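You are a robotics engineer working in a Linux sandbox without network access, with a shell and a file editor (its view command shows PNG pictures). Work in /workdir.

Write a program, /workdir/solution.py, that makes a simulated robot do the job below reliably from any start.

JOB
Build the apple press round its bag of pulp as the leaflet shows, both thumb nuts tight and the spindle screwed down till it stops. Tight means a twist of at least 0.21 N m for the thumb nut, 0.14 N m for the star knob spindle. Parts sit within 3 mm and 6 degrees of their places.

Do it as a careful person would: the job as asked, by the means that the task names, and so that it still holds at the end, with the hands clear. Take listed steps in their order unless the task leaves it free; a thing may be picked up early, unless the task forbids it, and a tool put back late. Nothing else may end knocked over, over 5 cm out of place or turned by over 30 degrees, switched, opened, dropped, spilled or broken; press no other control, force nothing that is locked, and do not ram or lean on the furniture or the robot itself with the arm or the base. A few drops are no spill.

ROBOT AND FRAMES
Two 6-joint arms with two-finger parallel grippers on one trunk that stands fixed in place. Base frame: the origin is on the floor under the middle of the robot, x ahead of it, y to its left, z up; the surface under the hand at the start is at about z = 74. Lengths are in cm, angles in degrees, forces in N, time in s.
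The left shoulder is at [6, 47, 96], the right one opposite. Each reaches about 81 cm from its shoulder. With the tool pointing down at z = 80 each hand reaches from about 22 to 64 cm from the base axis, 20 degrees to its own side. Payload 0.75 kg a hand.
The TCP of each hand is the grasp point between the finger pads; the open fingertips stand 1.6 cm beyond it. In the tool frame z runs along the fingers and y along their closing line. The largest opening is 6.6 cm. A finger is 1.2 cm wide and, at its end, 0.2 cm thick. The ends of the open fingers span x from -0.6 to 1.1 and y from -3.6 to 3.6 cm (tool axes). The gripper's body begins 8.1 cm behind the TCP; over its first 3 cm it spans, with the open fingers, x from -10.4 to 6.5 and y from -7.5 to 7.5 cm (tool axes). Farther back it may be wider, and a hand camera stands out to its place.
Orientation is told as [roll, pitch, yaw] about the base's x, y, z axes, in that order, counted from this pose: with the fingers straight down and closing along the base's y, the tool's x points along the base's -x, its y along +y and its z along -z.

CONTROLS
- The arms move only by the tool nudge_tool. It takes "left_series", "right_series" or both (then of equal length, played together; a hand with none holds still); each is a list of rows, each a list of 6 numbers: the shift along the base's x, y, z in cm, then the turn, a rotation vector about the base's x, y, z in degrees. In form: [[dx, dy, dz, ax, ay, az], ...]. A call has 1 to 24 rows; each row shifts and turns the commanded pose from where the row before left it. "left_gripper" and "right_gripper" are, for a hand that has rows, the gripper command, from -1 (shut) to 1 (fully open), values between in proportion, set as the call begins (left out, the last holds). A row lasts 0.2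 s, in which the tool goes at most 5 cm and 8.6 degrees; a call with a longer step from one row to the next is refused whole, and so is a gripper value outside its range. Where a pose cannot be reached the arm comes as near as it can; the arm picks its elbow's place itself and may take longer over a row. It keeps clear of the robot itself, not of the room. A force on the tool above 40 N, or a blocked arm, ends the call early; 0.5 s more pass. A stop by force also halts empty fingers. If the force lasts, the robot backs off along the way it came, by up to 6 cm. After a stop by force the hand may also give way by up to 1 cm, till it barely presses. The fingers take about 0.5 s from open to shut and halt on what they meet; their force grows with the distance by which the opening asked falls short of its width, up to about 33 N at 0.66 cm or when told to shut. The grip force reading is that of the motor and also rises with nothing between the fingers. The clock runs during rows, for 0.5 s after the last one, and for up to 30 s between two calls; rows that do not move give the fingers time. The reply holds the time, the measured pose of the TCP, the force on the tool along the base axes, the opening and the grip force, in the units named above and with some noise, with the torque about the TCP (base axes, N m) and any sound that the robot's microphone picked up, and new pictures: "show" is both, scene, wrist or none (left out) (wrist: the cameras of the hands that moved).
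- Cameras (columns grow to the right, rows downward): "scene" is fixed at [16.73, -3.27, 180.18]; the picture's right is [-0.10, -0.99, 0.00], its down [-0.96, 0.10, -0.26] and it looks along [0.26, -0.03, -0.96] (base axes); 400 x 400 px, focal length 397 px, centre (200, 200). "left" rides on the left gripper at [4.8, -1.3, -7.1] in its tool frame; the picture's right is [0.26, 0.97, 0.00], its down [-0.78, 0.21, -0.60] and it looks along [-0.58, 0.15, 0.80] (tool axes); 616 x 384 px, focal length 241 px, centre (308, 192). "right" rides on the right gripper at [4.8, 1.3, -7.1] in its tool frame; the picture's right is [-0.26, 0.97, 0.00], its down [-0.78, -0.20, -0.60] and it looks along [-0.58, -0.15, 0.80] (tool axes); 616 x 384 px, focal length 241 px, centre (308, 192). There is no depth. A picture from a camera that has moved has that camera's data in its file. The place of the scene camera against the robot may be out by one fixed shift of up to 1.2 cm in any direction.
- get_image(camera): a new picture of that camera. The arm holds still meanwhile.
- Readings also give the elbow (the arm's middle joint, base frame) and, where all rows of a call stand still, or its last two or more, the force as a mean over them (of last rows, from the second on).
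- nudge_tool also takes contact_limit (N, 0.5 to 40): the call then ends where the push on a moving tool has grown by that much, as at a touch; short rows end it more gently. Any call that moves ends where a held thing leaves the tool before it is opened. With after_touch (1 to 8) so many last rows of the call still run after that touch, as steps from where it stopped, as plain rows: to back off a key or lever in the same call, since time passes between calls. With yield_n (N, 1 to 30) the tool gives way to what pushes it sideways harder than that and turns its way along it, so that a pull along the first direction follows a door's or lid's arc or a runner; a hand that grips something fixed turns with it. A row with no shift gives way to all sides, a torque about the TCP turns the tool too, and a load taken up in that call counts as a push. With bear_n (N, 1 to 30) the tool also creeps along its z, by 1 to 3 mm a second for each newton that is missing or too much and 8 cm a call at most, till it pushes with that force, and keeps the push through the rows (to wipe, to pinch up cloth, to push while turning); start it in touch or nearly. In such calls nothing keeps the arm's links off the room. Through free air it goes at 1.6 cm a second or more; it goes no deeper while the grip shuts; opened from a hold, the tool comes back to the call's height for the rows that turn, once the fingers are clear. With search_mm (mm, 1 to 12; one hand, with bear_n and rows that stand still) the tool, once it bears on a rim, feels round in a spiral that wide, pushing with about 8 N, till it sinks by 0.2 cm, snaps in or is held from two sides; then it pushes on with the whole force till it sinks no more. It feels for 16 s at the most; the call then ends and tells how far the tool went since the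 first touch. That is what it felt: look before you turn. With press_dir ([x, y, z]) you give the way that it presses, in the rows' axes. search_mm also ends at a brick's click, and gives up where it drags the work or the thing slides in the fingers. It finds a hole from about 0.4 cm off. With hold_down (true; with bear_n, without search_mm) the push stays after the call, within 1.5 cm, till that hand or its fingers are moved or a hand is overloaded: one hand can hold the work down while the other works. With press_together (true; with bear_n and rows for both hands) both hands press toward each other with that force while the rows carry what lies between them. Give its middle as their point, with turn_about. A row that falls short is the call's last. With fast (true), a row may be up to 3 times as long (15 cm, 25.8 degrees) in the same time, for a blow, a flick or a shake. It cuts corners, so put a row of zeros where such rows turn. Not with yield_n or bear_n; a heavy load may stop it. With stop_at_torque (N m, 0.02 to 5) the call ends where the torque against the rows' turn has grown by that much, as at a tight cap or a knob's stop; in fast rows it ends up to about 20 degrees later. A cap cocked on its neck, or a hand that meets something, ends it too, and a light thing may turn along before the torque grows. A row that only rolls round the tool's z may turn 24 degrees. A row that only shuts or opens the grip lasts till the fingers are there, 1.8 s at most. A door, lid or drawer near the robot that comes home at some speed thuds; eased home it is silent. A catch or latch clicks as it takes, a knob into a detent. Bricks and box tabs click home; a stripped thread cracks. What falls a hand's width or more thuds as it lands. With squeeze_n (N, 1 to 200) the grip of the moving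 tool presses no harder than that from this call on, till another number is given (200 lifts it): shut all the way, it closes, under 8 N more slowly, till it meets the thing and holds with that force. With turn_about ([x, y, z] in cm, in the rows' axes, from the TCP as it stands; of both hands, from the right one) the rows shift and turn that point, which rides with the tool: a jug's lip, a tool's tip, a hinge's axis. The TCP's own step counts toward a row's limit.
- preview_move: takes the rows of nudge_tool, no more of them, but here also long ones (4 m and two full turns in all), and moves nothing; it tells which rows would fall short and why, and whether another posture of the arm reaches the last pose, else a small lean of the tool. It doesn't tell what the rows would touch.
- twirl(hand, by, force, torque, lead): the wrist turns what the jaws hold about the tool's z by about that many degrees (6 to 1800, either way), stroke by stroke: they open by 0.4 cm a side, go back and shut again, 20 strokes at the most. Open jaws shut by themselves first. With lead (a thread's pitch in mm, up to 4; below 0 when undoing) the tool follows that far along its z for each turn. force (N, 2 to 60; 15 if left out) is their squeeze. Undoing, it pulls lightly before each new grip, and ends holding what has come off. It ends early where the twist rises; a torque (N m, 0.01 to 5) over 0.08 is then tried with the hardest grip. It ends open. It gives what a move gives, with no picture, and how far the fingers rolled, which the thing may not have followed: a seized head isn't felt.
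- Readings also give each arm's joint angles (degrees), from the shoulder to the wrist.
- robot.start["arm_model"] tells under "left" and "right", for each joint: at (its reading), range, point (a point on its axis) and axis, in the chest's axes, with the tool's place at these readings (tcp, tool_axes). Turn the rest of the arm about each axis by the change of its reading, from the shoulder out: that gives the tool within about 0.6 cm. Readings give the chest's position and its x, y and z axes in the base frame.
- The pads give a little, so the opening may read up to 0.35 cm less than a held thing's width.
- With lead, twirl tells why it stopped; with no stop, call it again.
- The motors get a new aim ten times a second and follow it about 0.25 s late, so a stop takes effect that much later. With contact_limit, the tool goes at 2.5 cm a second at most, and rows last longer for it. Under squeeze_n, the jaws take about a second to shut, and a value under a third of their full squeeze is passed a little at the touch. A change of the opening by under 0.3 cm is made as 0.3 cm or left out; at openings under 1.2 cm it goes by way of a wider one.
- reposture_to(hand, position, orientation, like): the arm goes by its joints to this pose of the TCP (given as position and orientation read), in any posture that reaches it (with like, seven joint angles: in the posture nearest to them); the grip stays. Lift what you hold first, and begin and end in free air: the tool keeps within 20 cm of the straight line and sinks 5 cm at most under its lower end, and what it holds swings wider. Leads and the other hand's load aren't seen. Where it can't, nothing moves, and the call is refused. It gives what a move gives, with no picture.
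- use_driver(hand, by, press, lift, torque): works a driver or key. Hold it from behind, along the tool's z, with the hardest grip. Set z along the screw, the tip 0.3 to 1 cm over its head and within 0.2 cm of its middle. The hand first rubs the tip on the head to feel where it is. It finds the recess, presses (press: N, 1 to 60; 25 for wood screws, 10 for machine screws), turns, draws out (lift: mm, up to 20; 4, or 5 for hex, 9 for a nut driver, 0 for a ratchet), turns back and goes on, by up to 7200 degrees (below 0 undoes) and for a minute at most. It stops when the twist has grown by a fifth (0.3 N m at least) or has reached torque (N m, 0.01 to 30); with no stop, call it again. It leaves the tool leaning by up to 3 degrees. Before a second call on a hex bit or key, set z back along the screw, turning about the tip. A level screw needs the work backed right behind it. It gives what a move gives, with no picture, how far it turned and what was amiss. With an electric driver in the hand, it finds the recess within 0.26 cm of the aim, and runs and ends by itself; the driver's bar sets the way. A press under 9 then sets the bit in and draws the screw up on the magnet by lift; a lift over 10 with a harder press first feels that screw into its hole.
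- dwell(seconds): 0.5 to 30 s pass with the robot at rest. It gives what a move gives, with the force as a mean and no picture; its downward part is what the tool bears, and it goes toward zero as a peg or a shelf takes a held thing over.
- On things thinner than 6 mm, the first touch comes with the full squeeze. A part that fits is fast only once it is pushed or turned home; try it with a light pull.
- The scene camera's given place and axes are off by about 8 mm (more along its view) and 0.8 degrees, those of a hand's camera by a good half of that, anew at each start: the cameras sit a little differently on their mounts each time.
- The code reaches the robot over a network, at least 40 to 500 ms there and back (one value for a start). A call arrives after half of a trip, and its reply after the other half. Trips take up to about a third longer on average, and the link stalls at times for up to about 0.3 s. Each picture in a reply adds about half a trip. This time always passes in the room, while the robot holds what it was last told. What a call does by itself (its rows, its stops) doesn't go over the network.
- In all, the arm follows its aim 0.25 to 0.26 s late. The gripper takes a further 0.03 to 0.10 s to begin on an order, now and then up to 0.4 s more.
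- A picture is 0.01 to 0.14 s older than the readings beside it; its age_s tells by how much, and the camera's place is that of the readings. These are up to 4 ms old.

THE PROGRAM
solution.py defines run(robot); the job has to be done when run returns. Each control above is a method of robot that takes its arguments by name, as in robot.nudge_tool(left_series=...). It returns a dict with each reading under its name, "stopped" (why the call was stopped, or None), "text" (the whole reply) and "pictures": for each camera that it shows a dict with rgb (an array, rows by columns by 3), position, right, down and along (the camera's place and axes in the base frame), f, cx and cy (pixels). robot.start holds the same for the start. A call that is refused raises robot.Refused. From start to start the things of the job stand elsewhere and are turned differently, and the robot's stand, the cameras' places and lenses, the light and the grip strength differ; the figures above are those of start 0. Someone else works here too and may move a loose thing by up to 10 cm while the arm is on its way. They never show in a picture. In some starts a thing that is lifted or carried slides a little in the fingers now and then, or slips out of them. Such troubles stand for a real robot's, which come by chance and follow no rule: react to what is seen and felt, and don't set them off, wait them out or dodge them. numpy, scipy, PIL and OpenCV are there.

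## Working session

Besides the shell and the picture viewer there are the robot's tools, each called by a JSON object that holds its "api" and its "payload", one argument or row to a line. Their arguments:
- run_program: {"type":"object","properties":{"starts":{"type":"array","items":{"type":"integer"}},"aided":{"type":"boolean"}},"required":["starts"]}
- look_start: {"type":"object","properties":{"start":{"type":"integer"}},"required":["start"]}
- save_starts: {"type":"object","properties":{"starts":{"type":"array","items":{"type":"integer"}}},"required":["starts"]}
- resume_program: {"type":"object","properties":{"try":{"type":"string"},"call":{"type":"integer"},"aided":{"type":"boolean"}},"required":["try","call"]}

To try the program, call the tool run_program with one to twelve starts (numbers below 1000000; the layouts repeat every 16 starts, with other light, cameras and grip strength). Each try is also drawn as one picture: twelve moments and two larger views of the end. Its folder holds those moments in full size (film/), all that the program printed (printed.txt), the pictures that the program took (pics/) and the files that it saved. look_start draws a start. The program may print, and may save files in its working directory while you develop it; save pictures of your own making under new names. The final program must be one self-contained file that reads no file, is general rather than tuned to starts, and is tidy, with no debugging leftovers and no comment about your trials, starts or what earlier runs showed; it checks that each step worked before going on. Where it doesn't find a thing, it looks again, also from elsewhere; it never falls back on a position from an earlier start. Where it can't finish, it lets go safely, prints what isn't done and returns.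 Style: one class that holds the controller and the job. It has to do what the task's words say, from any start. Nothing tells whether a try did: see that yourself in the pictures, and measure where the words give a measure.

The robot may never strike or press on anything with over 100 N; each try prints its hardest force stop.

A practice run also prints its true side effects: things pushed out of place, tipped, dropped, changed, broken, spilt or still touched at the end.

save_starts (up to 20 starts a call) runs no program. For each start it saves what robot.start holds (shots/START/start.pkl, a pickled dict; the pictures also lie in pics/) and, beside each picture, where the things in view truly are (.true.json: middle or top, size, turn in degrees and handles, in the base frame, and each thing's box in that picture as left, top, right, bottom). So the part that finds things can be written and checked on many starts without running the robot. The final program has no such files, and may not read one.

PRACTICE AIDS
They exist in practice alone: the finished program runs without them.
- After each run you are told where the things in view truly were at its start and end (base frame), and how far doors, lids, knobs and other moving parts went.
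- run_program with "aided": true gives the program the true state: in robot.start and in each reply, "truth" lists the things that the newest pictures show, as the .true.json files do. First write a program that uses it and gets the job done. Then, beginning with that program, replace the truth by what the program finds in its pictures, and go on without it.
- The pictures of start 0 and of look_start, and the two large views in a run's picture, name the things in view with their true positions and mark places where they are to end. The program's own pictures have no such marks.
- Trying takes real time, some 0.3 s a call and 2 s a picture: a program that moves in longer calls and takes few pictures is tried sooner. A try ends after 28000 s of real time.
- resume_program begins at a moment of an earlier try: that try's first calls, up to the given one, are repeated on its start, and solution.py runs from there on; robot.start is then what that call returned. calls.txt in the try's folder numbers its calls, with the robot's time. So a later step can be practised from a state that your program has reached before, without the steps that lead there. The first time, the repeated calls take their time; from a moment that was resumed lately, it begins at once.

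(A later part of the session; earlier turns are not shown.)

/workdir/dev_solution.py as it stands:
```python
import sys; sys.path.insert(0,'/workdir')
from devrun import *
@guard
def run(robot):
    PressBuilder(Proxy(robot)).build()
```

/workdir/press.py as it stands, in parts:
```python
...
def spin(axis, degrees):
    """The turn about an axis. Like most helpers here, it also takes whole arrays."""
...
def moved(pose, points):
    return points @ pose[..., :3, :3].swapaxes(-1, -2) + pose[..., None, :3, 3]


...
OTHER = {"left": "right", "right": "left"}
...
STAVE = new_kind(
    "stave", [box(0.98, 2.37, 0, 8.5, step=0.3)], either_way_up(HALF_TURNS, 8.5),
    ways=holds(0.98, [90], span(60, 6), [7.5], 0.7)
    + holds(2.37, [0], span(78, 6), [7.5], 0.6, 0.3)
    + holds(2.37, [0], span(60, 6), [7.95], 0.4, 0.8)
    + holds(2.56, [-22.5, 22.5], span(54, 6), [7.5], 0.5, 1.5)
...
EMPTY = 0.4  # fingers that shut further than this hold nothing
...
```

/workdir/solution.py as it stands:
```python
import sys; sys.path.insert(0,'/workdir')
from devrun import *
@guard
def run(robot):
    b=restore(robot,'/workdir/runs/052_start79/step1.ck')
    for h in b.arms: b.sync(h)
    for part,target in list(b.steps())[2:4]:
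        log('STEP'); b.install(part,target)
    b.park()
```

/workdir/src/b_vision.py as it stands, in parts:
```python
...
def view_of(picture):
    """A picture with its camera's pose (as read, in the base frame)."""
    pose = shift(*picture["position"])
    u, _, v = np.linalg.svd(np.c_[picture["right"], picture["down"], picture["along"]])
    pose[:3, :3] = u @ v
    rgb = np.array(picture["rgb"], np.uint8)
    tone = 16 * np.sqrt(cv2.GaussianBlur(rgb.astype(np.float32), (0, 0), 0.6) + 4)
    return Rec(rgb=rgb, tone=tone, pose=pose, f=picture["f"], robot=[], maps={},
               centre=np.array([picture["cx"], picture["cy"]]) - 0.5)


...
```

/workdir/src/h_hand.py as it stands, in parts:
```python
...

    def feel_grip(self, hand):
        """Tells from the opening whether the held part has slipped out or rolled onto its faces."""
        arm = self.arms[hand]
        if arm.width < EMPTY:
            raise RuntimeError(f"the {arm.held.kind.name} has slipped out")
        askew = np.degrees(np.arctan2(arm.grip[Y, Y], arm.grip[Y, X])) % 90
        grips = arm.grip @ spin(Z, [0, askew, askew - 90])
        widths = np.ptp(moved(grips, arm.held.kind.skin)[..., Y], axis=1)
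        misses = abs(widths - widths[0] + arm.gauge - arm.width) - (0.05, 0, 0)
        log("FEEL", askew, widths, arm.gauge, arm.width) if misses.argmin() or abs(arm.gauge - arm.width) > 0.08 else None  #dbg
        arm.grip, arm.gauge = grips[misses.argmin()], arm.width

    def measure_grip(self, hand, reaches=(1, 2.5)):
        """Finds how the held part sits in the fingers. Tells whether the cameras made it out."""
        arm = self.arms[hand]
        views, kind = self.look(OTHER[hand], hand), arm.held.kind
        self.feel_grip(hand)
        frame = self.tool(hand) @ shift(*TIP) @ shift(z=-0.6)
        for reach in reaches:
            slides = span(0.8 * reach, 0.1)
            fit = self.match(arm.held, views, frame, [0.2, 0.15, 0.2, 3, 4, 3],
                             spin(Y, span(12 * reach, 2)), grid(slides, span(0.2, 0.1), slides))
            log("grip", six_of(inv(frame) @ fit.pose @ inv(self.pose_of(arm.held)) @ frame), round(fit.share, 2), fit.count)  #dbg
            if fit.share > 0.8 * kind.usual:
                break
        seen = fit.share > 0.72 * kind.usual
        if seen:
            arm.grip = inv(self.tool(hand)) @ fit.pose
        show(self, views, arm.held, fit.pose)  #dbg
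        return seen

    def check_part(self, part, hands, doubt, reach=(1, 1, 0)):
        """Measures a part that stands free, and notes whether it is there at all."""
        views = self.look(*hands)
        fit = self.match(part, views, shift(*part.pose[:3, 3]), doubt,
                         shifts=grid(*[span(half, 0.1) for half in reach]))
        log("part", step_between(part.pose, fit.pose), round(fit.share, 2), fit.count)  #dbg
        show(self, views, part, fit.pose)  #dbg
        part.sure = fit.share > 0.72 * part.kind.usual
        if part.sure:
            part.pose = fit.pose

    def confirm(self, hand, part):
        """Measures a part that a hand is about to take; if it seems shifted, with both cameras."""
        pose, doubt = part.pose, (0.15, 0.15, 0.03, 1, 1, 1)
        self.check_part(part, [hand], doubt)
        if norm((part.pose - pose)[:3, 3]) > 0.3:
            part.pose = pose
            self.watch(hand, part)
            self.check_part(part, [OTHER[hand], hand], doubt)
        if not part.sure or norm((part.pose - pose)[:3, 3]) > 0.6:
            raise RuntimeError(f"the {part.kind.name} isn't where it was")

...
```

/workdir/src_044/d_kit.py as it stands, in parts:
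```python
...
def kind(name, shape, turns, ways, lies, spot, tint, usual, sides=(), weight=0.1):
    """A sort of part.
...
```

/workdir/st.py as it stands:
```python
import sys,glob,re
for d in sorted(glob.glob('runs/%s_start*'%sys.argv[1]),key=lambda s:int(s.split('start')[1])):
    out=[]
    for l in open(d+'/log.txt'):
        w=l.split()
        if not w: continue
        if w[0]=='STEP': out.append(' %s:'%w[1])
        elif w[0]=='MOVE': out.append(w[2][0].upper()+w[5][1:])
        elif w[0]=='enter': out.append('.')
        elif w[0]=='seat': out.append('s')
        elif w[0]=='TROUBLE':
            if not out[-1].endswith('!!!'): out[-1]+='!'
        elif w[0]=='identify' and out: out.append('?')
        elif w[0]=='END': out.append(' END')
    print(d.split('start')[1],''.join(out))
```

```bash
cd /workdir; export OMP_NUM_THREADS=1 OPENBLAS_NUM_THREADS=1; cat > t61.py <<'E'
import glob,re,numpy as np
for d in sorted(glob.glob('runs/052_start*')+glob.glob('runs/04[57]_start*')):
    L=[l for l in open(d+'/log.txt').read().split('\n') if l.startswith(('MOVE','enter','seat','TROUBLE','watch'))]; n=0
    for i,l in enumerate(L):
        if l.startswith('MOVE'): kind=l.split()[1:4]; n=0
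        if l.startswith('enter'):
            n+=1
            v=[np.array(x.split(),float) for x in re.findall(r'\[([^\]]*)\]',l)]
            if i+1<len(L) and L[i+1].startswith('seat') and abs(v[0]).max()>0.12: print(d[-11:],kind,n,'lead',v[0][:2],'aside',v[1][:2],'short',v[2])
E
python t61.py
```

```text
045_start48 ['stave', 'left', 'w0.98'] 2 lead [-0.14 -0.01] aside [0. 0.] short [ 0.03 -0.17 -0.24]
045_start50 ['stave', 'left', 'w2.37'] 2 lead [-0.15  0.1 ] aside [0. 0.] short [-0.15 -0.02 -0.4 ]
045_start50 ['stave', 'left', 'w2.56'] 2 lead [-0.16  0.18] aside [0. 0.] short [-0.02 -0.08 -0.63]
045_start52 ['stave', 'left', 'w2.37'] 3 lead [-0.17  0.13] aside [0. 0.] short [ 0.28 -0.18  0.21]
045_start52 ['stave', 'left', 'w2.37'] 2 lead [-0.17  0.2 ] aside [0. 0.] short [ 0.09 -0.05 -0.38]
045_start54 ['stave', 'left', 'w0.98'] 3 lead [-0.21  0.14] aside [0. 0.] short [ 0.02 -0.26 -0.21]
045_start56 ['stave', 'left', 'w2.56'] 2 lead [-0.25  0.18] aside [0. 0.] short [-0.03  0.1  -0.64]
045_start56 ['stave', 'left', 'w0.98'] 3 lead [-0.21  0.13] aside [0. 0.] short [ 0.02 -0.2  -0.12]
045_start56 ['stave', 'left', 'w0.98'] 2 lead [-0.13  0.26] aside [0. 0.] short [ 0.07 -0.19 -0.33]
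045_start57 ['stave', 'left', 'w2.37'] 2 lead [-0.17  0.15] aside [0. 0.] short [-0.04 -0.05 -0.42]
045_start58 ['stave', 'right', 'w2.37'] 2 lead [-0.16 -0.15] aside [0. 0.] short [ 0.02  0.09 -0.41]
045_start58 ['stave', 'left', 'w2.37'] 4 lead [-0.23  0.09] aside [-0.07  0.14] short [ 0.07  0.08 -0.7 ]
045_start58 ['spindle', 'right', 'w4.90'] 2 lead [-0.14 -0.12] aside [0. 0.] short [ 0.07  0.15 -0.52]
045_start62 ['stave', 'left', 'w2.37'] 3 lead [-0.36  0.08] aside [0. 0.] short [ 0.21 -0.19 -0.63]
045_start62 ['stave', 'left', 'w2.37'] 3 lead [-0.27 -0.04] aside [0. 0.] short [ 0.32  0.01 -0.06]
045_start62 ['stave', 'right', 'w0.98'] 2 lead [-0.19 -0.11] aside [0. 0.] short [ 0.02  0.1  -0.33]
045_start62 ['stave', 'left', 'w0.98'] 2 lead [-0.12  0.2 ] aside [0. 0.] short [ 0.07 -0.14 -0.12]
047_start50 ['stave', 'right', 'w2.37'] 3 lead [-0.26  0.01] aside [0. 0.] short [ 0.1   0.01 -0.64]
047_start50 ['stave', 'left', 'w2.37'] 2 lead [-0.14  0.17] aside [0. 0.] short [ 0.08 -0.1  -0.19]
047_start50 ['stave', 'right', 'w0.98'] 2 lead [-0.23 -0.06] aside [0. 0.] short [-0.01  0.11 -0.55]
047_start50 ['stave', 'left', 'w2.37'] 2 lead [-0.08  0.14] aside [0. 0.] short [-0.   -0.08 -0.65]
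047_start50 ['stave', 'right', 'w0.98'] 2 lead [-0.15  0.  ] aside [0. 0.] short [-0.06  0.13 -0.29]
047_start50 ['stave', 'left', 'w2.37'] 2 lead [-0.15  0.12] aside [0. 0.] short [-0.05 -0.1  -0.58]
047_start54 ['stave', 'left', 'w0.98'] 2 lead [-0.13  0.07] aside [0. 0.] short [ 0.14 -0.13  0.02]
047_start54 ['stave', 'left', 'w0.98'] 2 lead [-0.18  0.1 ] aside [0. 0.] short [ 0.09 -0.16 -0.12]
047_start57 ['stave', 'right', 'w0.98'] 2 lead [-0.18 -0.08] aside [0. 0.] short [ 0.1   0.03 -0.77]
047_start57 ['stave', 'left', 'w2.37'] 2 lead [-0.18  0.18] aside [0. 0.] short [-0.   -0.02 -0.52]
047_start64 ['stave', 'right', 'w2.37'] 2 lead [-0.2  -0.18] aside [0. 0.] short [ 0.08  0.12 -0.36]
047_start68 ['nut', 'left', 'w2.90'] 2 lead [-0.21  0.09] aside [0. 0.] short [ 0.04 -0.01 -0.33]
047_start69 ['stave', 'left', 'w0.98'] 3 lead [-0.17  0.08] aside [0. 0.] short [ 0.09 -0.02 -0.52]
047_start69 ['stave', 'left', 'w2.37'] 2 lead [-0.21  0.1 ] aside [0. 0.] short [ 0.34 -0.2   0.03]
047_start69 ['sleeve', 'left', 'w1.76'] 2 lead [-0.15  0.09] aside [0. 0.] short [ 0.19 -0.03 -0.13]
047_start71 ['stave', 'left', 'w2.37'] 3 lead [-0.24  0.18] aside [0. 0.] short [ 0.06 -0.01 -0.65]
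047_start71 ['stave', 'right', 'w2.37'] 6 lead [-0.22 -0.02] aside [-0.14 -0.07] short [ 0.09 -0.13 -0.44]
047_start71 ['stave', 'right', 'w2.37'] 2 lead [-0.11 -0.18] aside [0. 0.] short [ 0.05  0.14 -0.35]
052_start72 ['stave', 'left', 'w0.98'] 3 lead [-0.23 -0.04] aside [0. 0.] short [ 0.08  0.1  -0.69]
052_start72 ['stave', 'left', 'w0.98'] 2 lead [-0.16  0.19] aside [0. 0.] short [ 0.03 -0.11 -0.52]
052_start73 ['stave', 'right', 'w0.98'] 2 lead [-0.16 -0.11] aside [0. 0.] short [-0.01  0.08 -0.2 ]
052_start73 ['stave', 'left', 'w2.56'] 2 lead [-0.18  0.18] aside [0. 0.] short [ 0.01 -0.09 -0.21]
052_start75 ['stave', 'left', 'w2.37'] 2 lead [-0.15  0.14] aside [0. 0.] short [ 0.01 -0.02 -0.7 ]
052_start75 ['spindle', 'right', 'w4.90'] 2 lead [-0.   -0.13] aside [0. 0.] short [ 0.06  0.02 -0.47]
052_start76 ['stave', 'left', 'w0.98'] 3 lead [-0.08  0.19] aside [0. 0.] short [ 0.05 -0.12 -0.45]
052_start76 ['stave', 'left', 'w2.37'] 2 lead [-0.14  0.24] aside [0. 0.] short [ 0.09 -0.16 -0.04]
052_start76 ['stave', 'left', 'w2.37'] 2 lead [-0.25  0.06] aside [0. 0.] short [ 0.11 -0.07 -0.57]
052_start76 ['stave', 'left', 'w2.37'] 2 lead [-0.18  0.08] aside [0. 0.] short [ 0.11 -0.16 -0.04]
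052_start78 ['stave', 'left', 'w2.37'] 2 lead [-0.19  0.05] aside [0. 0.] short [-0.05 -0.09 -0.45]
052_start78 ['stave', 'right', 'w2.56'] 2 lead [-0.13 -0.15] aside [0. 0.] short [ 0.13  0.02 -0.47]
052_start78 ['stave', 'left', 'w2.56'] 2 lead [-0.19  0.06] aside [0. 0.] short [ 0.29 -0.18  0.14]
052_start78 ['stave', 'left', 'w0.98'] 2 lead [-0.16  0.06] aside [0. 0.] short [-0.04 -0.16 -0.38]
052_start78 ['beam', 'right', 'w3.20'] 6 lead [-0.25 -0.06] aside [-0.14 -0.07] short [-0.    0.02 -0.23]
052_start79 ['stave', 'left', 'w0.98'] 2 lead [-0.09  0.17] aside [0. 0.] short [ 0.    0.02 -0.61]
052_start79 ['stave', 'left', 'w2.38'] 2 lead [-0.14  0.15] aside [0. 0.] short [ 0.16 -0.06 -0.57]
052_start79 ['stave', 'left', 'w2.37'] 2 lead [-0.23  0.19] aside [0. 0.] short [ 0.24 -0.08 -0.1 ]
052_start80 ['stave', 'left', 'w2.37'] 2 lead [-0.22  0.1 ] aside [0. 0.] short [-0.07 -0.14 -0.7 ]
052_start80 ['stave', 'left', 'w2.37'] 2 lead [-0.2   0.24] aside [0. 0.] short [ 0.26 -0.24  0.15]
052_start80 ['stave', 'left', 'w2.37'] 3 lead [-0.63  0.1 ] aside [0. 0.] short [ 0.35 -0.15 -0.14]
052_start80 ['stave', 'left', 'w2.37'] 5 lead [-0.18  0.15] aside [-0.07  0.14] short [-0.01 -0.02 -0.66]
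```

```bash
cd /workdir; cp -r src src_053; python - <<'E'
def sub(path,a,b):
    s=open(path).read(); assert s.count(a)==1,(path,a,s.count(a)); open(path,'w').write(s.replace(a,b))
sub('src/b_vision.py','''    """A picture with its camera's pose (as read, in the base frame)."""''',
'''    """A picture with its camera's pose (as read, in the base frame). A soft one is sharpened."""''')
sub('src/b_vision.py','''(0, 0), 0.6) + 4)
''','''(0, 0), 0.6) + 4)
    detail = tone - cv2.GaussianBlur(tone, (0, 0), 1.5)
    tone += detail * np.clip(1.5 / (np.median(abs(detail)) + 1e-3) - 2, 0, 2)
''')
s=open('src/h_hand.py').read()
a=s.index('    def feel_grip'); b=s.index('    def measure_grip')
s=s[:a]+'''    def square_grip(self, hand):
        """Tells from the opening whether a held stave lies flat on the pads, and notes it so."""
        arm = self.arms[hand]
        askew = np.degrees(np.arctan2(arm.grip[Y, Y], arm.grip[Y, X])) % 90
        grips = arm.grip @ spin(Z, [0, askew, askew - 90])
        widths = np.ptp(moved(grips, STAVE.skin)[..., Y], axis=1)
        misses = abs(widths - widths[0] + arm.gauge - arm.width)
        misses[0] += -0.05 if 10 < askew < 80 else np.inf
        log("FEEL", askew, widths, arm.gauge, arm.width) if 10 < askew < 80 and misses.argmin() or abs(arm.gauge - arm.width) > 0.08 else None  #dbg
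        arm.grip, arm.gauge = grips[misses.argmin()], arm.width
        return misses.argmin() > 0

'''+s[b:]
open('src/h_hand.py','w').write(s)
sub('src/h_hand.py','''        self.feel_grip(hand)
        frame =''','''        if arm.width < EMPTY:
            raise RuntimeError(f"the {kind.name} has slipped out")
        roll = 0.5 if kind is STAVE and self.square_grip(hand) else 3
        frame =''')
sub('src/h_hand.py','[0.2, 0.15, 0.2, 3, 4, 3]','[0.2, 0.15, 0.2, roll, 4, roll]')
sub('src/h_hand.py','reach=(1, 1, 0)):','reach=(1, 1, 0), least=0.72):')
sub('src/h_hand.py','part.sure = fit.share > 0.72 * part.kind.usual','part.sure = fit.share > least * part.kind.usual')
sub('src/h_hand.py','self.check_part(part, [hand], doubt)','self.check_part(part, [hand], doubt, least=0.55)')
sub('src/h_hand.py','self.check_part(part, [OTHER[hand], hand], doubt)','self.check_part(part, [OTHER[hand], hand], doubt, least=0.65)')
E
grep -n "gauge" src/*.py; ./build.sh; cat t13.py
```

```text
src/e_ctl.py:39:            mount=camera_mount(hand), held=None, grip=None, gauge=0.0,
src/g_fine.py:94:            ways = [Rec(pose=inv(arm.grip), width=arm.gauge + 0.1, price=0)]
src/h_hand.py:52:        misses = abs(widths - widths[0] + arm.gauge - arm.width)
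src/h_hand.py:54:        log("FEEL", askew, widths, arm.gauge, arm.width) if 10 < askew < 80 and misses.argmin() or abs(arm.gauge - arm.width) > 0.08 else None  #dbg
src/h_hand.py:55:        arm.grip, arm.gauge = grips[misses.argmin()], arm.width
src/h_hand.py:121:        arm.held, arm.grip, arm.gauge = part, inv(self.tool(hand)) @ part.pose, arm.width
undefined set() unused set()
unknown attrs set() 2023 lines
from data import *
L=[]
press.log=lambda *a: L.append(a) if a[0] in('identify',) else None
press.show=lambda *a: None
for k in [int(a) for a in sys.argv[1:] if a[0]!='-']:
    L.clear(); b=load(k); t=time.time(); b.take_stock(b.views); old=pickle.load(open('v/found%d.pkl'%k,'rb'))[0]
    d=[min(norm(((p.pose-o[1])@p.kind.middle)[:3,3]) for o in old if o[0]==p.kind.name and o[1] is not None) if p.pose is not None else 99 for p in b.parts[10:]]
    print(k,round(time.time()-t),' '.join('%s%s%s'%(p.kind.name[:3],'' if p.sure else '?','' if e<.3 else '(%.1f)'%e) for p,e in zip(b.parts[10:],d)),flush=True)
```

```bash
cd /workdir; export OMP_NUM_THREADS=1 OPENBLAS_NUM_THREADS=1; cat data.py | head -30; ls v/found*; (timeout 560 python t13.py 0 1 2 3 4 5 6 7 > o1.txt 2>&1 &  timeout 560 python t13.py 8 9 10 11 12 13 14 15 > o2.txt 2>&1; wait); cat o1.txt o2.txt
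```

```text
from devrun import *
import glob
def load(k,run=None):
    d=glob.glob('/workdir/runs/%s_start%d'%(run or ('032' if k<8 else '033'),k))[0]
    b=restore(None,d+'/survey.ck'); b.scene=fat(b.scene)
    b.views=[b.posed(v) for v in b.views]
    return b
v/found0.pkl
v/found1.pkl
v/found10.pkl
v/found11.pkl
v/found12.pkl
v/found13.pkl
v/found14.pkl
v/found15.pkl
v/found2.pkl
v/found3.pkl
v/found4.pkl
v/found5.pkl
v/found6.pkl
v/found7.pkl
v/found8.pkl
v/found9.pkl
0 18 bea pla bea(1.0) pla?(99.0) bag hoo spi sle sle nut nut
1 22 bea pla bea?(1.0) pla?(99.0) bag hoo spi sle sle? nut nut
2 20 bea pla bea?(99.0) pla?(99.0) bag hoo spi sle sle? nut nut
3 12 bea pla bea(0.7) pla?(99.0) bag hoo spi sle sle nut nut
4 21 bea pla bea(1.5) pla?(99.0) bag hoo spi sle sle? nut nut
5 19 bea(0.4) pla bea?(1.2) pla?(99.0) bag hoo spi sle sle nut nut
6 18 bea(0.4) pla bea? pla?(99.0) bag hoo spi sle sle nut nut
7 11 bea pla bea(1.5) pla?(99.0) bag hoo spi sle sle nut nut
8 15 bea pla bea(1.4) pla?(99.0) bag(0.7) hoo spi sle sle nut nut
9 21 bea pla bea?(99.0) pla?(99.0) bag hoo spi sle sle? nut nut
10 14 bea(0.4) pla bea(0.7) pla?(99.0) bag hoo spi sle sle nut nut
11 18 bea(0.3) pla bea?(1.5) pla?(99.0) bag hoo spi sle sle nut nut
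12 17 bea pla bea?(99.0) pla?(99.0) bag hoo spi sle sle nut nut
13 16 bea pla bea?(99.0) pla?(99.0) bag hoo spi sle sle nut nut
14 19 bea pla bea?(1.4) pla?(99.0) bag hoo spi sle sle nut nut
15 13 bea(0.3) pla bea(0.4) pla?(99.0) bag hoo spi sle sle nut nut
```

```bash
cd /workdir; cp dev_solution.py solution.py; df -h . | tail -1; du -sh runs
```

```text
/dev/vda        252G   21G   61G  26% /
19G	runs
```

{"api": "run_program", "payload": {
  "starts": [79,82,83,84,85,86,87,88,89,90],
  "aided": true
}}

```text
start 79: the program ran to its end; ended at 2698 s after 1587 calls; force stops 0; side effects: none; picture: runs/054_start79/film.png
truly, at the start (base frame, cm): stave middle [56.5, 26.0, 79.1], turned -90.0 degrees; stave middle [56.5, 20.2, 79.1], turned -90.0 degrees; stave middle [56.5, 14.4, 79.1], turned -90.0 degrees; stave middle [56.5, 8.6, 79.1], turned -90.0 degrees; stave middle [48.0, 26.0, 79.1], turned -90.0 degrees; stave middle [48.0, 20.2, 79.1], turned -90.0 degrees; stave middle [48.0, 14.4, 79.1], turned -90.0 degrees; stave middle [48.0, 8.6, 79.1], turned -90.0 degrees; stave middle [39.5, 26.0, 79.1], turned -90.0 degrees; stave middle [39.5, 20.2, 79.1], turned -90.0 degrees; steel hoop middle [32.6, -34.0, 75.8], turned 118.0 degrees; apple pulp bag middle [41.7, -52.5, 78.0], turned -157.0 degrees; pressing plate middle [50.5, -27.0, 76.8], turned -90.0 degrees; cross beam middle [58.5, -34.0, 76.9], turned -90.0 degrees; black sleeve middle [53.4, 14.0, 76.7], turned -106.0 degrees; black sleeve middle [35.3, -18.4, 76.7], turned 85.0 degrees
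truly, at the end (base frame, cm): stave middle [53.0, -6.4, 81.7], turned -72.0 degrees; stave middle [51.0, -12.3, 81.7], turned -144.0 degrees; stave middle [51.1, -3.7, 81.7], turned -37.0 degrees; stave middle [47.9, -13.3, 81.7], turned 180.0 degrees; stave middle [47.9, -2.7, 81.7], turned -1.0 degrees; stave middle [44.8, -12.2, 81.7], turned -37.0 degrees; stave middle [44.9, -3.7, 81.7], turned -144.0 degrees; stave middle [42.9, -9.6, 81.7], turned -72.0 degrees; stave middle [42.9, -6.3, 81.7], turned 72.0 degrees; steel hoop middle [48.0, -8.1, 85.5], turned -151.0 degrees; apple pulp bag middle [47.8, -8.0, 81.5], turned -52.0 degrees; pressing plate middle [47.9, -8.0, 85.2], turned -71.0 degrees; cross beam middle [47.9, -8.1, 90.1], turned -90.0 degrees; black sleeve middle [48.0, 1.8, 87.5], turned -139.0 degrees; black sleeve middle [47.9, -17.8, 87.5], turned 28.0 degrees; thumb nut middle [48.0, 1.8, 91.7], turned -112.0 degrees
Trouble: the nut has slid in the fingers.
Trouble: the right arm stopped short: stopped in row 4 (right hand): the held thing left the tool; the commanded pose is now the measured one.
The press is built, the nuts are tight and the spindle is screwed down.

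start 82: the program ran to its end; ended at 2767 s after 1523 calls; force stops 0; side effects: none; picture: runs/054_start82/film.png
truly, at the start (base frame, cm): stave middle [61.5, 26.0, 79.1], turned -90.0 degrees; stave middle [61.5, 20.2, 79.1], turned -90.0 degrees; stave middle [61.5, 14.4, 79.1], turned -90.0 degrees; stave middle [61.5, 8.6, 79.1], turned -90.0 degrees; stave middle [53.0, 26.0, 79.1], turned -90.0 degrees; stave middle [53.0, 20.2, 79.1], turned -90.0 degrees; stave middle [53.0, 14.4, 79.1], turned -90.0 degrees; stave middle [53.0, 8.6, 79.1], turned -90.0 degrees; stave middle [44.5, 26.0, 79.1], turned -90.0 degrees; stave middle [44.5, 20.2, 79.1], turned -90.0 degrees; steel hoop middle [43.5, -29.5, 75.8], turned -90.0 degrees; apple pulp bag middle [43.5, -41.8, 78.9], turned -90.0 degrees; pressing plate middle [55.5, -27.0, 76.8], turned -90.0 degrees; cross beam middle [63.5, -34.0, 76.9], turned -90.0 degrees; black sleeve middle [66.5, 24.0, 76.7], turned -162.0 degrees; black sleeve middle [48.7, 11.6, 76.7], turned -64.0 degrees
truly, at the end (base frame, cm): stave middle [58.0, -9.7, 81.7], turned -106.0 degrees; stave middle [56.0, -12.3, 81.7], turned -144.0 degrees; stave middle [53.0, -13.3, 81.7], turned 180.0 degrees; stave middle [53.0, -2.8, 81.7], turned 0.0 degrees; stave middle [49.8, -12.3, 81.7], turned -36.0 degrees; stave middle [49.9, -3.7, 81.7], turned -144.0 degrees; stave middle [47.9, -9.7, 81.7], turned -72.0 degrees; stave middle [47.9, -6.3, 81.7], turned -108.0 degrees; steel hoop middle [52.9, -8.0, 85.5], turned 0.0 degrees; apple pulp bag middle [53.0, -8.0, 81.5], turned -32.0 degrees; pressing plate middle [52.9, -8.1, 85.2], turned -120.0 degrees; cross beam middle [53.0, -8.0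, 90.1], turned -90.0 degrees; black sleeve middle [53.0, 1.8, 87.5], turned 158.0 degrees; thumb nut middle [53.0, 1.8, 91.7], turned -142.0 degrees; thumb nut middle [53.0, -17.8, 91.7], turned -83.0 degrees; star knob spindle middle [53.0, -8.0, 90.9], turned 150.0 degrees
Trouble: the bag isn't where it was.
The press is built, the nuts are tight and the spindle is screwed down.

start 83: the program ran to its end; ended at 2600 s after 1480 calls; force stops 0; side effects: none; picture: runs/054_start83/film.png
truly, at the start (base frame, cm): stave middle [56.5, 26.0, 79.1], turned -90.0 degrees; stave middle [56.5, 20.2, 79.1], turned -90.0 degrees; stave middle [56.5, 14.4, 79.1], turned -90.0 degrees; stave middle [56.5, 8.6, 79.1], turned -90.0 degrees; stave middle [48.0, 26.0, 79.1], turned -90.0 degrees; stave middle [48.0, 20.2, 79.1], turned -90.0 degrees; stave middle [48.0, 14.4, 79.1], turned -90.0 degrees; stave middle [48.0, 8.6, 79.1], turned -90.0 degrees; stave middle [39.5, 26.0, 79.1], turned -90.0 degrees; stave middle [39.5, 20.2, 79.1], turned -90.0 degrees; steel hoop middle [38.5, -29.5, 75.8], turned -90.0 degrees; apple pulp bag middle [36.9, -51.9, 78.0], turned 19.0 degrees; pressing plate middle [50.5, -27.0, 76.8], turned -90.0 degrees; cross beam middle [58.5, -34.0, 76.9], turned -90.0 degrees; black sleeve middle [33.3, -0.2, 76.7], turned -68.0 degrees; black sleeve middle [61.5, 4.3, 76.7], turned -130.0 degrees
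truly, at the end (base frame, cm): stave middle [53.0, -9.6, 81.7], turned -107.0 degrees; stave middle [53.0, -6.4, 81.7], turned -72.0 degrees; stave middle [51.1, -12.3, 81.7], turned -144.0 degrees; stave middle [51.0, -3.7, 81.7], turned -36.0 degrees; stave middle [48.0, -13.2, 81.7], turned -180.0 degrees; stave middle [47.9, -2.7, 81.7], turned -1.0 degrees; stave middle [44.8, -12.3, 81.7], turned -37.0 degrees; stave middle [44.8, -3.7, 81.7], turned -145.0 degrees; stave middle [42.9, -9.6, 81.7], turned -72.0 degrees; stave middle [42.9, -6.4, 81.7], turned 71.0 degrees; steel hoop middle [48.0, -7.9, 85.5], turned -30.0 degrees; apple pulp bag middle [48.0, -8.0, 81.5], turned 50.0 degrees; pressing plate middle [47.9, -7.9, 85.2], turned -69.0 degrees; cross beam middle [48.0, -7.9, 90.1], turned -90.0 degrees; black sleeve middle [48.0, 1.8, 87.5], turned -110.0 degrees; thumb nut middle [48.0, 1.8, 91.7], turned 151.0 degrees
The press is built, the nuts are tight and the spindle is screwed down.

start 84: the program ran to its end; ended at 3113 s after 1587 calls; force stops 0; side effects: none; picture: runs/054_start84/film.png
truly, at the start (base frame, cm): stave middle [61.5, 31.0, 79.1], turned -90.0 degrees; stave middle [61.5, 25.2, 79.1], turned -90.0 degrees; stave middle [61.5, 19.4, 79.1], turned -90.0 degrees; stave middle [61.5, 13.6, 79.1], turned -90.0 degrees; stave middle [53.0, 31.0, 79.1], turned -90.0 degrees; stave middle [53.0, 25.2, 79.1], turned -90.0 degrees; stave middle [53.0, 19.4, 79.1], turned -90.0 degrees; stave middle [53.0, 13.6, 79.1], turned -90.0 degrees; stave middle [44.5, 31.0, 79.1], turned -90.0 degrees; stave middle [44.5, 25.2, 79.1], turned -90.0 degrees; steel hoop middle [38.7, -25.7, 75.8], turned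 -170.0 degrees; apple pulp bag middle [41.8, -39.4, 78.9], turned 6.0 degrees; pressing plate middle [55.5, -22.0, 76.8], turned -90.0 degrees; cross beam middle [63.5, -29.0, 76.9], turned -90.0 degrees; black sleeve middle [32.7, 4.8, 74.8], turned 89.0 degrees; black sleeve middle [36.3, 32.9, 76.7], turned -111.0 degrees
truly, at the end (base frame, cm): stave middle [57.9, -4.7, 81.7], turned -108.0 degrees; stave middle [56.0, -7.3, 81.7], turned -143.0 degrees; stave middle [49.8, -7.2, 81.7], turned -36.0 degrees; stave middle [47.9, -4.6, 81.7], turned -72.0 degrees; stave middle [47.9, -1.4, 81.7], turned 72.0 degrees; steel hoop middle [53.0, -3.0, 85.5], turned 90.0 degrees; apple pulp bag middle [53.0, -3.0, 81.5], turned -64.0 degrees; pressing plate middle [53.0, -3.0, 85.2], turned -140.0 degrees; cross beam middle [52.9, -3.1, 90.1], turned -90.0 degrees; thumb nut middle [53.0, 6.8, 91.7], turned -47.0 degrees; thumb nut middle [52.9, -12.8, 91.7], turned 54.0 degrees; star knob spindle middle [52.9, -3.1, 90.9], turned 160.0 degrees
The press is built, the nuts are tight and the spindle is screwed down.

start 85: the program ran to its end; ended at 2952 s after 1594 calls; force stops 0; side effects: none; picture: runs/054_start85/film.png
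truly, at the start (base frame, cm): stave middle [61.5, 26.0, 79.1], turned -90.0 degrees; stave middle [61.5, 20.2, 79.1], turned -90.0 degrees; stave middle [61.5, 14.4, 79.1], turned -90.0 degrees; stave middle [61.5, 8.6, 79.1], turned -90.0 degrees; stave middle [53.0, 26.0, 79.1], turned -90.0 degrees; stave middle [53.0, 20.2, 79.1], turned -90.0 degrees; stave middle [53.0, 14.4, 79.1], turned -90.0 degrees; stave middle [53.0, 8.6, 79.1], turned -90.0 degrees; stave middle [44.5, 26.0, 79.1], turned -90.0 degrees; stave middle [44.5, 20.2, 79.1], turned -90.0 degrees; steel hoop middle [41.9, -34.0, 75.8], turned -177.0 degrees; apple pulp bag middle [42.6, -52.1, 78.0], turned -40.0 degrees; pressing plate middle [55.5, -27.0, 76.8], turned -90.0 degrees; cross beam middle [63.5, -34.0, 76.9], turned -90.0 degrees; black sleeve middle [39.9, 5.1, 76.7], turned 156.0 degrees; black sleeve middle [69.8, 20.5, 74.8], turned 91.0 degrees
truly, at the end (base frame, cm): stave middle [57.9, -9.6, 81.7], turned -107.0 degrees; stave middle [56.1, -12.3, 81.7], turned -144.0 degrees; stave middle [52.9, -13.2, 81.7], turned -180.0 degrees; stave middle [52.9, -2.7, 81.7], turned 0.0 degrees; stave middle [49.9, -12.4, 81.7], turned -36.0 degrees; stave middle [49.8, -3.7, 81.7], turned -144.0 degrees; stave middle [47.9, -9.7, 81.7], turned -72.0 degrees; stave middle [47.9, -6.4, 81.7], turned -108.0 degrees; steel hoop middle [52.9, -7.9, 85.5], turned -65.0 degrees; apple pulp bag middle [52.9, -7.9, 81.5], turned 70.0 degrees; pressing plate middle [53.0, -8.0, 85.2], turned -131.0 degrees; cross beam middle [53.0, -8.0, 90.1], turned -90.0 degrees; black sleeve middle [53.0, 1.7, 87.5], turned -110.0 degrees; thumb nut middle [52.9, 1.8, 91.7], turned 46.0 degrees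; thumb nut middle [53.0, -17.8, 91.7], turned 26.0 degrees; star knob spindle middle [53.0, -8.0, 90.9], turned 132.0 degrees
The press is built, the nuts are tight and the spindle is screwed down.

start 86: the program ran to its end; ended at 2376 s after 1381 calls; force stops 0; side effects: none; picture: runs/054_start86/film.png
truly, at the start (base frame, cm): stave middle [56.5, 36.0, 79.1], turned -90.0 degrees; stave middle [56.5, 30.2, 79.1], turned -90.0 degrees; stave middle [56.5, 24.4, 79.1], turned -90.0 degrees; stave middle [56.5, 18.6, 79.1], turned -90.0 degrees; stave middle [48.0, 36.0, 79.1], turned -90.0 degrees; stave middle [48.0, 30.2, 79.1], turned -90.0 degrees; stave middle [48.0, 24.4, 79.1], turned -90.0 degrees; stave middle [48.0, 18.6, 79.1], turned -90.0 degrees; stave middle [39.5, 36.0, 79.1], turned -90.0 degrees; stave middle [39.5, 30.2, 79.1], turned -90.0 degrees; steel hoop middle [38.5, -19.5, 75.8], turned -90.0 degrees; apple pulp bag middle [40.9, -36.0, 78.9], turned 94.0 degrees; pressing plate middle [50.5, -17.0, 76.8], turned -90.0 degrees; cross beam middle [58.5, -24.0, 76.9], turned -90.0 degrees; black sleeve middle [31.6, 43.5, 74.8], turned 180.0 degrees; black sleeve middle [40.6, 24.6, 76.7], turned -165.0 degrees
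truly, at the end (base frame, cm): stave middle [51.1, -2.2, 81.7], turned -145.0 degrees; stave middle [47.9, -3.2, 81.7], turned -2.0 degrees; stave middle [44.8, -2.1, 81.7], turned -36.0 degrees; stave middle [42.9, 0.4, 81.7], turned -72.0 degrees; steel hoop middle [47.9, 2.1, 85.5], turned 167.0 degrees; apple pulp bag middle [47.9, 2.0, 81.5], turned -176.0 degrees; pressing plate middle [48.0, 2.1, 85.2], turned -100.0 degrees; cross beam middle [47.9, 2.0, 90.1], turned -90.0 degrees; black sleeve middle [47.9, -7.8, 87.5], turned -94.0 degrees; thumb nut middle [47.9, 11.9, 91.7], turned 108.0 degrees; thumb nut middle [47.9, -7.7, 91.7], turned -40.0 degrees; star knob spindle middle [47.9, 2.0, 90.9], turned 90.0 degrees
The press is built, the nuts are tight and the spindle is screwed down.

start 87: the program ran to its end; ended at 2538 s after 1497 calls; force stops 0; side effects: none; picture: runs/054_start87/film.png
truly, at the start (base frame, cm): stave middle [56.5, 26.0, 79.1], turned -90.0 degrees; stave middle [56.5, 20.2, 79.1], turned -90.0 degrees; stave middle [56.5, 14.4, 79.1], turned -90.0 degrees; stave middle [56.5, 8.6, 79.1], turned -90.0 degrees; stave middle [48.0, 26.0, 79.1], turned -90.0 degrees; stave middle [48.0, 20.2, 79.1], turned -90.0 degrees; stave middle [48.0, 14.4, 79.1], turned -90.0 degrees; stave middle [48.0, 8.6, 79.1], turned -90.0 degrees; stave middle [39.5, 26.0, 79.1], turned -90.0 degrees; stave middle [39.5, 20.2, 79.1], turned -90.0 degrees; steel hoop middle [38.5, -29.5, 75.8], turned -90.0 degrees; apple pulp bag middle [37.6, -44.3, 78.9], turned -105.0 degrees; pressing plate middle [50.5, -27.0, 76.8], turned -90.0 degrees; cross beam middle [58.5, -34.0, 76.9], turned -90.0 degrees; black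 sleeve middle [34.0, -4.1, 76.7], turned 98.0 degrees; black sleeve middle [29.0, -17.9, 75.8], turned -171.0 degrees
truly, at the end (base frame, cm): stave middle [52.9, -9.6, 81.7], turned -108.0 degrees; stave middle [52.9, -6.4, 81.7], turned -72.0 degrees; stave middle [51.0, -12.4, 81.7], turned -144.0 degrees; stave middle [51.0, -3.7, 81.7], turned -36.0 degrees; stave middle [47.9, -13.3, 81.7], turned 180.0 degrees; stave middle [47.9, -2.7, 81.7], turned 0.0 degrees; stave middle [44.9, -12.3, 81.7], turned -36.0 degrees; stave middle [44.8, -3.7, 81.7], turned -144.0 degrees; stave middle [42.8, -9.6, 81.7], turned -72.0 degrees; stave middle [42.9, -6.3, 81.7], turned 72.0 degrees; steel hoop middle [47.9, -8.0, 85.5], turned -5.0 degrees; apple pulp bag middle [47.8, -8.0, 81.5], turned -115.0 degrees; pressing plate middle [47.9, -7.9, 85.2], turned -70.0 degrees; cross beam middle [48.0, -8.0, 90.1], turned -90.0 degrees; black sleeve middle [48.0, 1.8, 87.5], turned 128.0 degrees; black sleeve middle [47.8, -17.9, 87.5], turned 164.0 degrees
Trouble: the stave has slid in the fingers.
The press is built, the nuts are tight and the spindle is screwed down.

start 88: the program ran to its end; ended at 3089 s after 1686 calls; force stops 0; side effects: none; picture: runs/054_start88/film.png
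truly, at the start (base frame, cm): stave middle [56.5, 26.0, 79.1], turned -90.0 degrees; stave middle [56.5, 20.2, 79.1], turned -90.0 degrees; stave middle [56.5, 14.4, 79.1], turned -90.0 degrees; stave middle [56.5, 8.6, 79.1], turned -90.0 degrees; stave middle [48.0, 26.0, 79.1], turned -90.0 degrees; stave middle [48.0, 20.2, 79.1], turned -90.0 degrees; stave middle [48.0, 14.4, 79.1], turned -90.0 degrees; stave middle [48.0, 8.6, 79.1], turned -90.0 degrees; stave middle [39.5, 26.0, 79.1], turned -90.0 degrees; stave middle [39.5, 20.2, 79.1], turned -90.0 degrees; steel hoop middle [38.5, -29.5, 75.8], turned -90.0 degrees; apple pulp bag middle [34.3, -52.9, 78.0], turned -56.0 degrees; pressing plate middle [50.5, -27.0, 76.8], turned -90.0 degrees; cross beam middle [58.5, -34.0, 76.9], turned -90.0 degrees; black sleeve middle [64.9, 21.9, 74.8], turned 90.0 degrees; black sleeve middle [31.4, 10.8, 76.7], turned 19.0 degrees
truly, at the end (base frame, cm): stave middle [53.0, -9.6, 81.7], turned -108.0 degrees; stave middle [53.0, -6.4, 81.7], turned -73.0 degrees; stave middle [51.2, -12.2, 81.7], turned -144.0 degrees; stave middle [51.1, -3.7, 81.7], turned -36.0 degrees; stave middle [48.0, -13.2, 81.7], turned -180.0 degrees; stave middle [48.0, -2.7, 81.7], turned 0.0 degrees; stave middle [44.8, -12.3, 81.7], turned -36.0 degrees; stave middle [44.9, -3.6, 81.7], turned -144.0 degrees; stave middle [42.9, -9.7, 81.7], turned -72.0 degrees; stave middle [42.9, -6.3, 81.7], turned 71.0 degrees; steel hoop middle [47.9, -7.9, 85.5], turned -7.0 degrees; apple pulp bag middle [48.0, -7.9, 81.5], turned -34.0 degrees; pressing plate middle [47.9, -7.8, 85.2], turned -70.0 degrees; cross beam middle [48.0, -7.9, 90.1], turned -90.0 degrees; black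 sleeve middle [47.9, 1.8, 87.5], turned -55.0 degrees; thumb nut middle [48.0, 1.8, 91.7], turned 6.0 degrees
Trouble: the stave has slid in the fingers.
Trouble: the stave has slid in the fingers.
The press is built, the nuts are tight and the spindle is screwed down.

start 89: the program ran to its end; ended at 2610 s after 1540 calls; force stops 0; side effects: none; picture: runs/054_start89/film.png
truly, at the start (base frame, cm): stave middle [51.5, 21.0, 79.1], turned -90.0 degrees; stave middle [51.5, 15.2, 79.1], turned -90.0 degrees; stave middle [51.5, 9.4, 79.1], turned -90.0 degrees; stave middle [51.5, 3.6, 79.1], turned -90.0 degrees; stave middle [43.0, 21.0, 79.1], turned -90.0 degrees; stave middle [43.0, 15.2, 79.1], turned -90.0 degrees; stave middle [43.0, 9.4, 79.1], turned -90.0 degrees; stave middle [43.0, 3.6, 79.1], turned -90.0 degrees; stave middle [34.5, 21.0, 79.1], turned -90.0 degrees; stave middle [34.5, 15.2, 79.1], turned -90.0 degrees; steel hoop middle [33.5, -34.5, 75.8], turned -90.0 degrees; apple pulp bag middle [33.5, -46.8, 78.9], turned -90.0 degrees; pressing plate middle [45.5, -32.0, 76.8], turned -90.0 degrees; cross beam middle [53.5, -39.0, 76.9], turned -90.0 degrees; black sleeve middle [47.6, 2.9, 76.7], turned -159.0 degrees; black sleeve middle [56.7, 23.4, 76.7], turned -98.0 degrees
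truly, at the end (base frame, cm): stave middle [48.0, -14.7, 81.7], turned -108.0 degrees; stave middle [48.0, -11.5, 81.7], turned -72.0 degrees; stave middle [46.0, -17.5, 81.7], turned -144.0 degrees; stave middle [46.1, -8.9, 81.7], turned -36.0 degrees; stave middle [42.9, -18.4, 81.7], turned -180.0 degrees; stave middle [42.9, -7.7, 81.7], turned -180.0 degrees; stave middle [39.8, -17.4, 81.7], turned -37.0 degrees; stave middle [39.8, -8.8, 81.7], turned -144.0 degrees; stave middle [37.9, -14.7, 81.7], turned -72.0 degrees; stave middle [37.9, -11.4, 81.7], turned 71.0 degrees; steel hoop middle [42.9, -13.1, 85.5], turned -78.0 degrees; apple pulp bag middle [42.8, -13.1, 81.5], turned -51.0 degrees; pressing plate middle [42.9, -13.2, 85.2], turned -60.0 degrees; cross beam middle [43.0, -13.1, 90.1], turned -90.0 degrees; black sleeve middle [42.9, -22.9, 87.5], turned -85.0 degrees; black sleeve middle [43.0, -3.3, 87.5], turned -105.0 degrees
Trouble: the stave has slid in the fingers.
Trouble: the left arm stopped short: stopped in row 9 (left hand): the held thing left the tool; the commanded pose is now the measured one.
The press is built, the nuts are tight and the spindle is screwed down.

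start 90: the program ran to its end; ended at 2797 s after 1599 calls; force stops 0; side effects: none; picture: runs/054_start90/film.png
truly, at the start (base frame, cm): stave middle [61.5, 31.0, 79.1], turned -90.0 degrees; stave middle [61.5, 25.2, 79.1], turned -90.0 degrees; stave middle [61.5, 19.4, 79.1], turned -90.0 degrees; stave middle [61.5, 13.6, 79.1], turned -90.0 degrees; stave middle [53.0, 31.0, 79.1], turned -90.0 degrees; stave middle [53.0, 25.2, 79.1], turned -90.0 degrees; stave middle [53.0, 19.4, 79.1], turned -90.0 degrees; stave middle [53.0, 13.6, 79.1], turned -90.0 degrees; stave middle [44.5, 31.0, 79.1], turned -90.0 degrees; stave middle [44.5, 25.2, 79.1], turned -90.0 degrees; steel hoop middle [43.5, -24.5, 75.8], turned -90.0 degrees; apple pulp bag middle [44.6, -44.0, 78.6], turned 151.0 degrees; pressing plate middle [55.5, -22.0, 76.8], turned -90.0 degrees; cross beam middle [63.5, -29.0, 76.9], turned -90.0 degrees; black sleeve middle [37.6, 16.4, 76.7], turned 89.0 degrees; black sleeve middle [32.9, 12.1, 74.8], turned -86.0 degrees
truly, at the end (base frame, cm): stave middle [58.0, -4.7, 81.7], turned -107.0 degrees; stave middle [56.0, -7.3, 81.7], turned -145.0 degrees; stave middle [56.0, 1.3, 81.7], turned -36.0 degrees; stave middle [52.9, -8.3, 81.7], turned -180.0 degrees; stave middle [52.9, 2.3, 81.7], turned 0.0 degrees; stave middle [49.9, -7.3, 81.7], turned -36.0 degrees; stave middle [49.8, 1.3, 81.7], turned -145.0 degrees; stave middle [48.0, -4.7, 81.7], turned -71.0 degrees; stave middle [47.9, -1.3, 81.7], turned 72.0 degrees; steel hoop middle [53.0, -3.1, 85.5], turned 1.0 degrees; apple pulp bag middle [52.9, -3.0, 81.5], turned -99.0 degrees; pressing plate middle [53.0, -3.1, 85.2], turned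 -140.0 degrees; cross beam middle [53.0, -3.0, 90.1], turned -90.0 degrees; black sleeve middle [52.9, -12.9, 87.5], turned -39.0 degrees; thumb nut middle [53.0, 6.8, 91.7], turned 146.0 degrees; thumb nut middle [52.9, -12.8, 91.7], turned 157.0 degrees
The press is built, the nuts are tight and the spindle is screwed down.
```

```bash
cd /workdir; python st.py 054; for s in 87 88 89; do grep -B9 "slid in" runs/054_start$s/log.txt | grep -v "^  fix\|^  \[s" | cut -c1-150; echo; done
```

```text
79  0:L36.sR30.ss 1:L36.sR24.s 2:L36.sR6.s 3:L30.sR24.s 4:L24.sR12.s 5:L48..s 6:L48.s 7:L36..s 8:L30....s 9:L36..s 10:R0.sss 11:R18.sss 12:R12.ss 13:L24.ss 14:R0.s 15:R18.ss 16:L36!L10.sL24.s 17:L72.ss 18:R48!??R30.s? END
82  0:L42.ssR48.s 1:L42.sR36.s 2:L42.sR12.s 3:L36.sR30.s 4:L36.sR36.s 5:L60..s 6:L60.s 7:L36.s 8:L48.sR18.s 9:L48.ss 10:R12.ss 11:R24!?R24.ssss 12:R24.ss 13:?L36.ss 14:L18.sR18.s 15:R36.ss 16:L36.ss 17:R36.s 18:R48.s END
83  0:L36.sR24.s 1:L36..ssR18.s 2:L36.ss.sR6.s 3:L30.sR24.s 4:L30.sR12.s 5:L48..s 6:L54.s 7:L36..s 8:L30.s 9:L36.s 10:R0.ss 11:R12.ssss 12:R12.sss 13:L42.s 14:R12.s 15:R18.ss 16:L30.s 17:R12.s 18:R54...ss END
84  0:L30.sL60.s 1:L30.sR42..s 2:L48.s 3:L30.sR42..s 4:L24.sR36..s 5:L42..s 6:L48..s 7:L36..s 8:L30.s 9:L30.s 10:R24.ssss 11:R30.ss 12:R30.ss 13:??L30..ss 14:R66.s 15:R36.ss 16:L30.s 17:L6.sR18.s 18:R48..s END
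85  0:L36.sR42.s 1:L42.ssR30.s 2:L36.ssR12.s 3:L42.sR30.s 4:L36.ssR30.s 5:L60..ss.s 6:L60.ss 7:L36.s 8:L48.sR12..s 9:L48.s 10:R12.ss 11:R24.sss 12:R24.sss 13:L42.s 14:R18.s 15:R30.ss 16:L36.s 17:R42.s 18:R48.s END
86  0:L30.s 1:L18.s 2:L30.s 3:L12.s 4:L48.s 5:L12.s 6:L24.s 7:L12.s 8:L18.s 9:L12.ss 10:R24.sssss.sss 11:R30.ssssL24.sss 12:R30.sss 13:?L54.s 14:L42.ss.s 15:R30.s 16:?L12.s 17:L42.s 18:?R89..s END
87  0:L36.sR30.s 1:L36.sR24.s 2:L36.sR6.s 3:L30!L31.sR24.s 4:L30...sR12.s 5:L48.ss 6:L54.s 7:L36.s 8:L30.s 9:L36.s 10:R0.ss 11:R18.sssR18.sss 12:R12.ssss 13:L30.s 14:R0.s 15:R18.s 16:L30.s 17:R24.s 18:R48.s END
88  0:L36.sR30..s 1:L36.sR24.s 2:L36.sR6.s 3:L30.sR24.s 4:L24.sR12.s 5:L48.s 6:L48.s 7:L36.s 8:L30.s 9:L36!L22!L36.s 10:R0.ss 11:R12.ssssR18.ss 12:R12.ss 13:L54.s 14:R24.s 15:R18.ss.ss 16:L30.s 17:R6.s 18:R48.s END
89  0:L30.sR6...!R16.sR6.s 1:L30.sR12.s 2:L30.ssR6.s 3:L36.sR0.s 4:L30.sR12.s 5:L42.s 6:L54.s 7:L36..s 8:L36.s 9:L48.s 10:R0.ss 11:R0.sss 12:R0.ss 13:L30.ss 14:L24!??L36.sR6.s 15:R0.s 16:L30.s 17:R6.s 18:R72.s END
90  0:L30..sL60..ss 1:L30.sR42..s 2:L24.ssL54.s 3:L30....ssR42.s 4:L24.ssR36.s 5:L42.s 6:L42.s 7:L36.s 8:L30.s 9:L30.ss 10:R24.ss 11:R30.ssss 12:R30.ss 13:L30.s 14:L66.s 15:R42.s 16:L24.s 17:R24.s 18:R42.s END
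shut 2.44 2.56 [ 0.04 -0.08  0.12]
lift [0.11 0.01 0.3 ] 2.44 [ 0.1 -0.5 -4.7]
watch 3.3309680977946505 478 [-13.43  20.62 -17.16] 0.04729534845414562
FEEL 67.4839620580637 [2.59 1.01 2.4 ] 2.44 0.88
grip [ 0.03 -0.06  0.3   0.2   1.05 -0.39] 0.8 169
   TRUE stave held 2 [-5.   1.8  9.5] minus est [-0.02  0.07 -0.06] 1 yaw -40.0 49.8
TROUBLE the stave has slid in the fingers [0.88, 1.59]

   TRUE stave free 1 [-8.5 28.2  5.1] minus est [ 0.05  0.02 -0.  ] 0 yaw -90.0 179.0
shut 2.32 2.37 [ 0.   -0.08  0.19]
lift [ 0.04  0.1  -0.23] 2.32 [ 2.5 -1.  -3.2]
watch 3.2923113468488463 306 [ 9.14 18.12 -5.4 ] 0.16632866563891932
grip [-0.61  0.22  1.22  0.13 12.94 -0.23] 0.74 62
   TRUE stave held 2 [-5.   1.7  9.6] minus est [-1.01  0.73  1.06] 0 yaw 73.0 162.1
TROUBLE the stave has slid in the fingers [2.29, 1.59]
MOVE stave left w2.39 h10.43 t22 cost 4.7 drop 0.00 [-5.   1.6  3.5]->[-5.   1.6  3.5]
watch 2.3349704502504647 0 [ 9.16 18.25 -5.66] 0.15725115681546897
grip [  0.79  -0.27  -0.97   0.39 -13.28  -0.47] 0.82 115
   TRUE stave held 2 [-5.8  2.1 10.9] minus est [ 0.02  0.02 -0.06] 13 yaw 73.0 162.4
TROUBLE the stave has slid in the fingers [2.29, 1.59]

  push [-0.03 -0.21 -0.63] [ 1.1  2.  11.1]
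enter [-0.06 -0.42  0.  ] [0. 0. 0.] [ 0.08  0.19 -0.62] [ 0.7  1.1 10.3]
  push [-0.06 -0.15 -0.59] [ 0.7  1.4 12.7]
watch 3.540865384644195 396 [19.9  -3.99 -5.4 ] 0.3552004656890206
grip [ 0.02  0.02 -0.09 -0.28 10.81 -0.06] 0.77 171
   TRUE stave held 2 [ 4.7 -2.3 10.1] minus est [-0.01  0.01  0.05] 11 yaw -108.0 162.2
TROUBLE the stave has slid in the fingers [3.0, 0.89]
```

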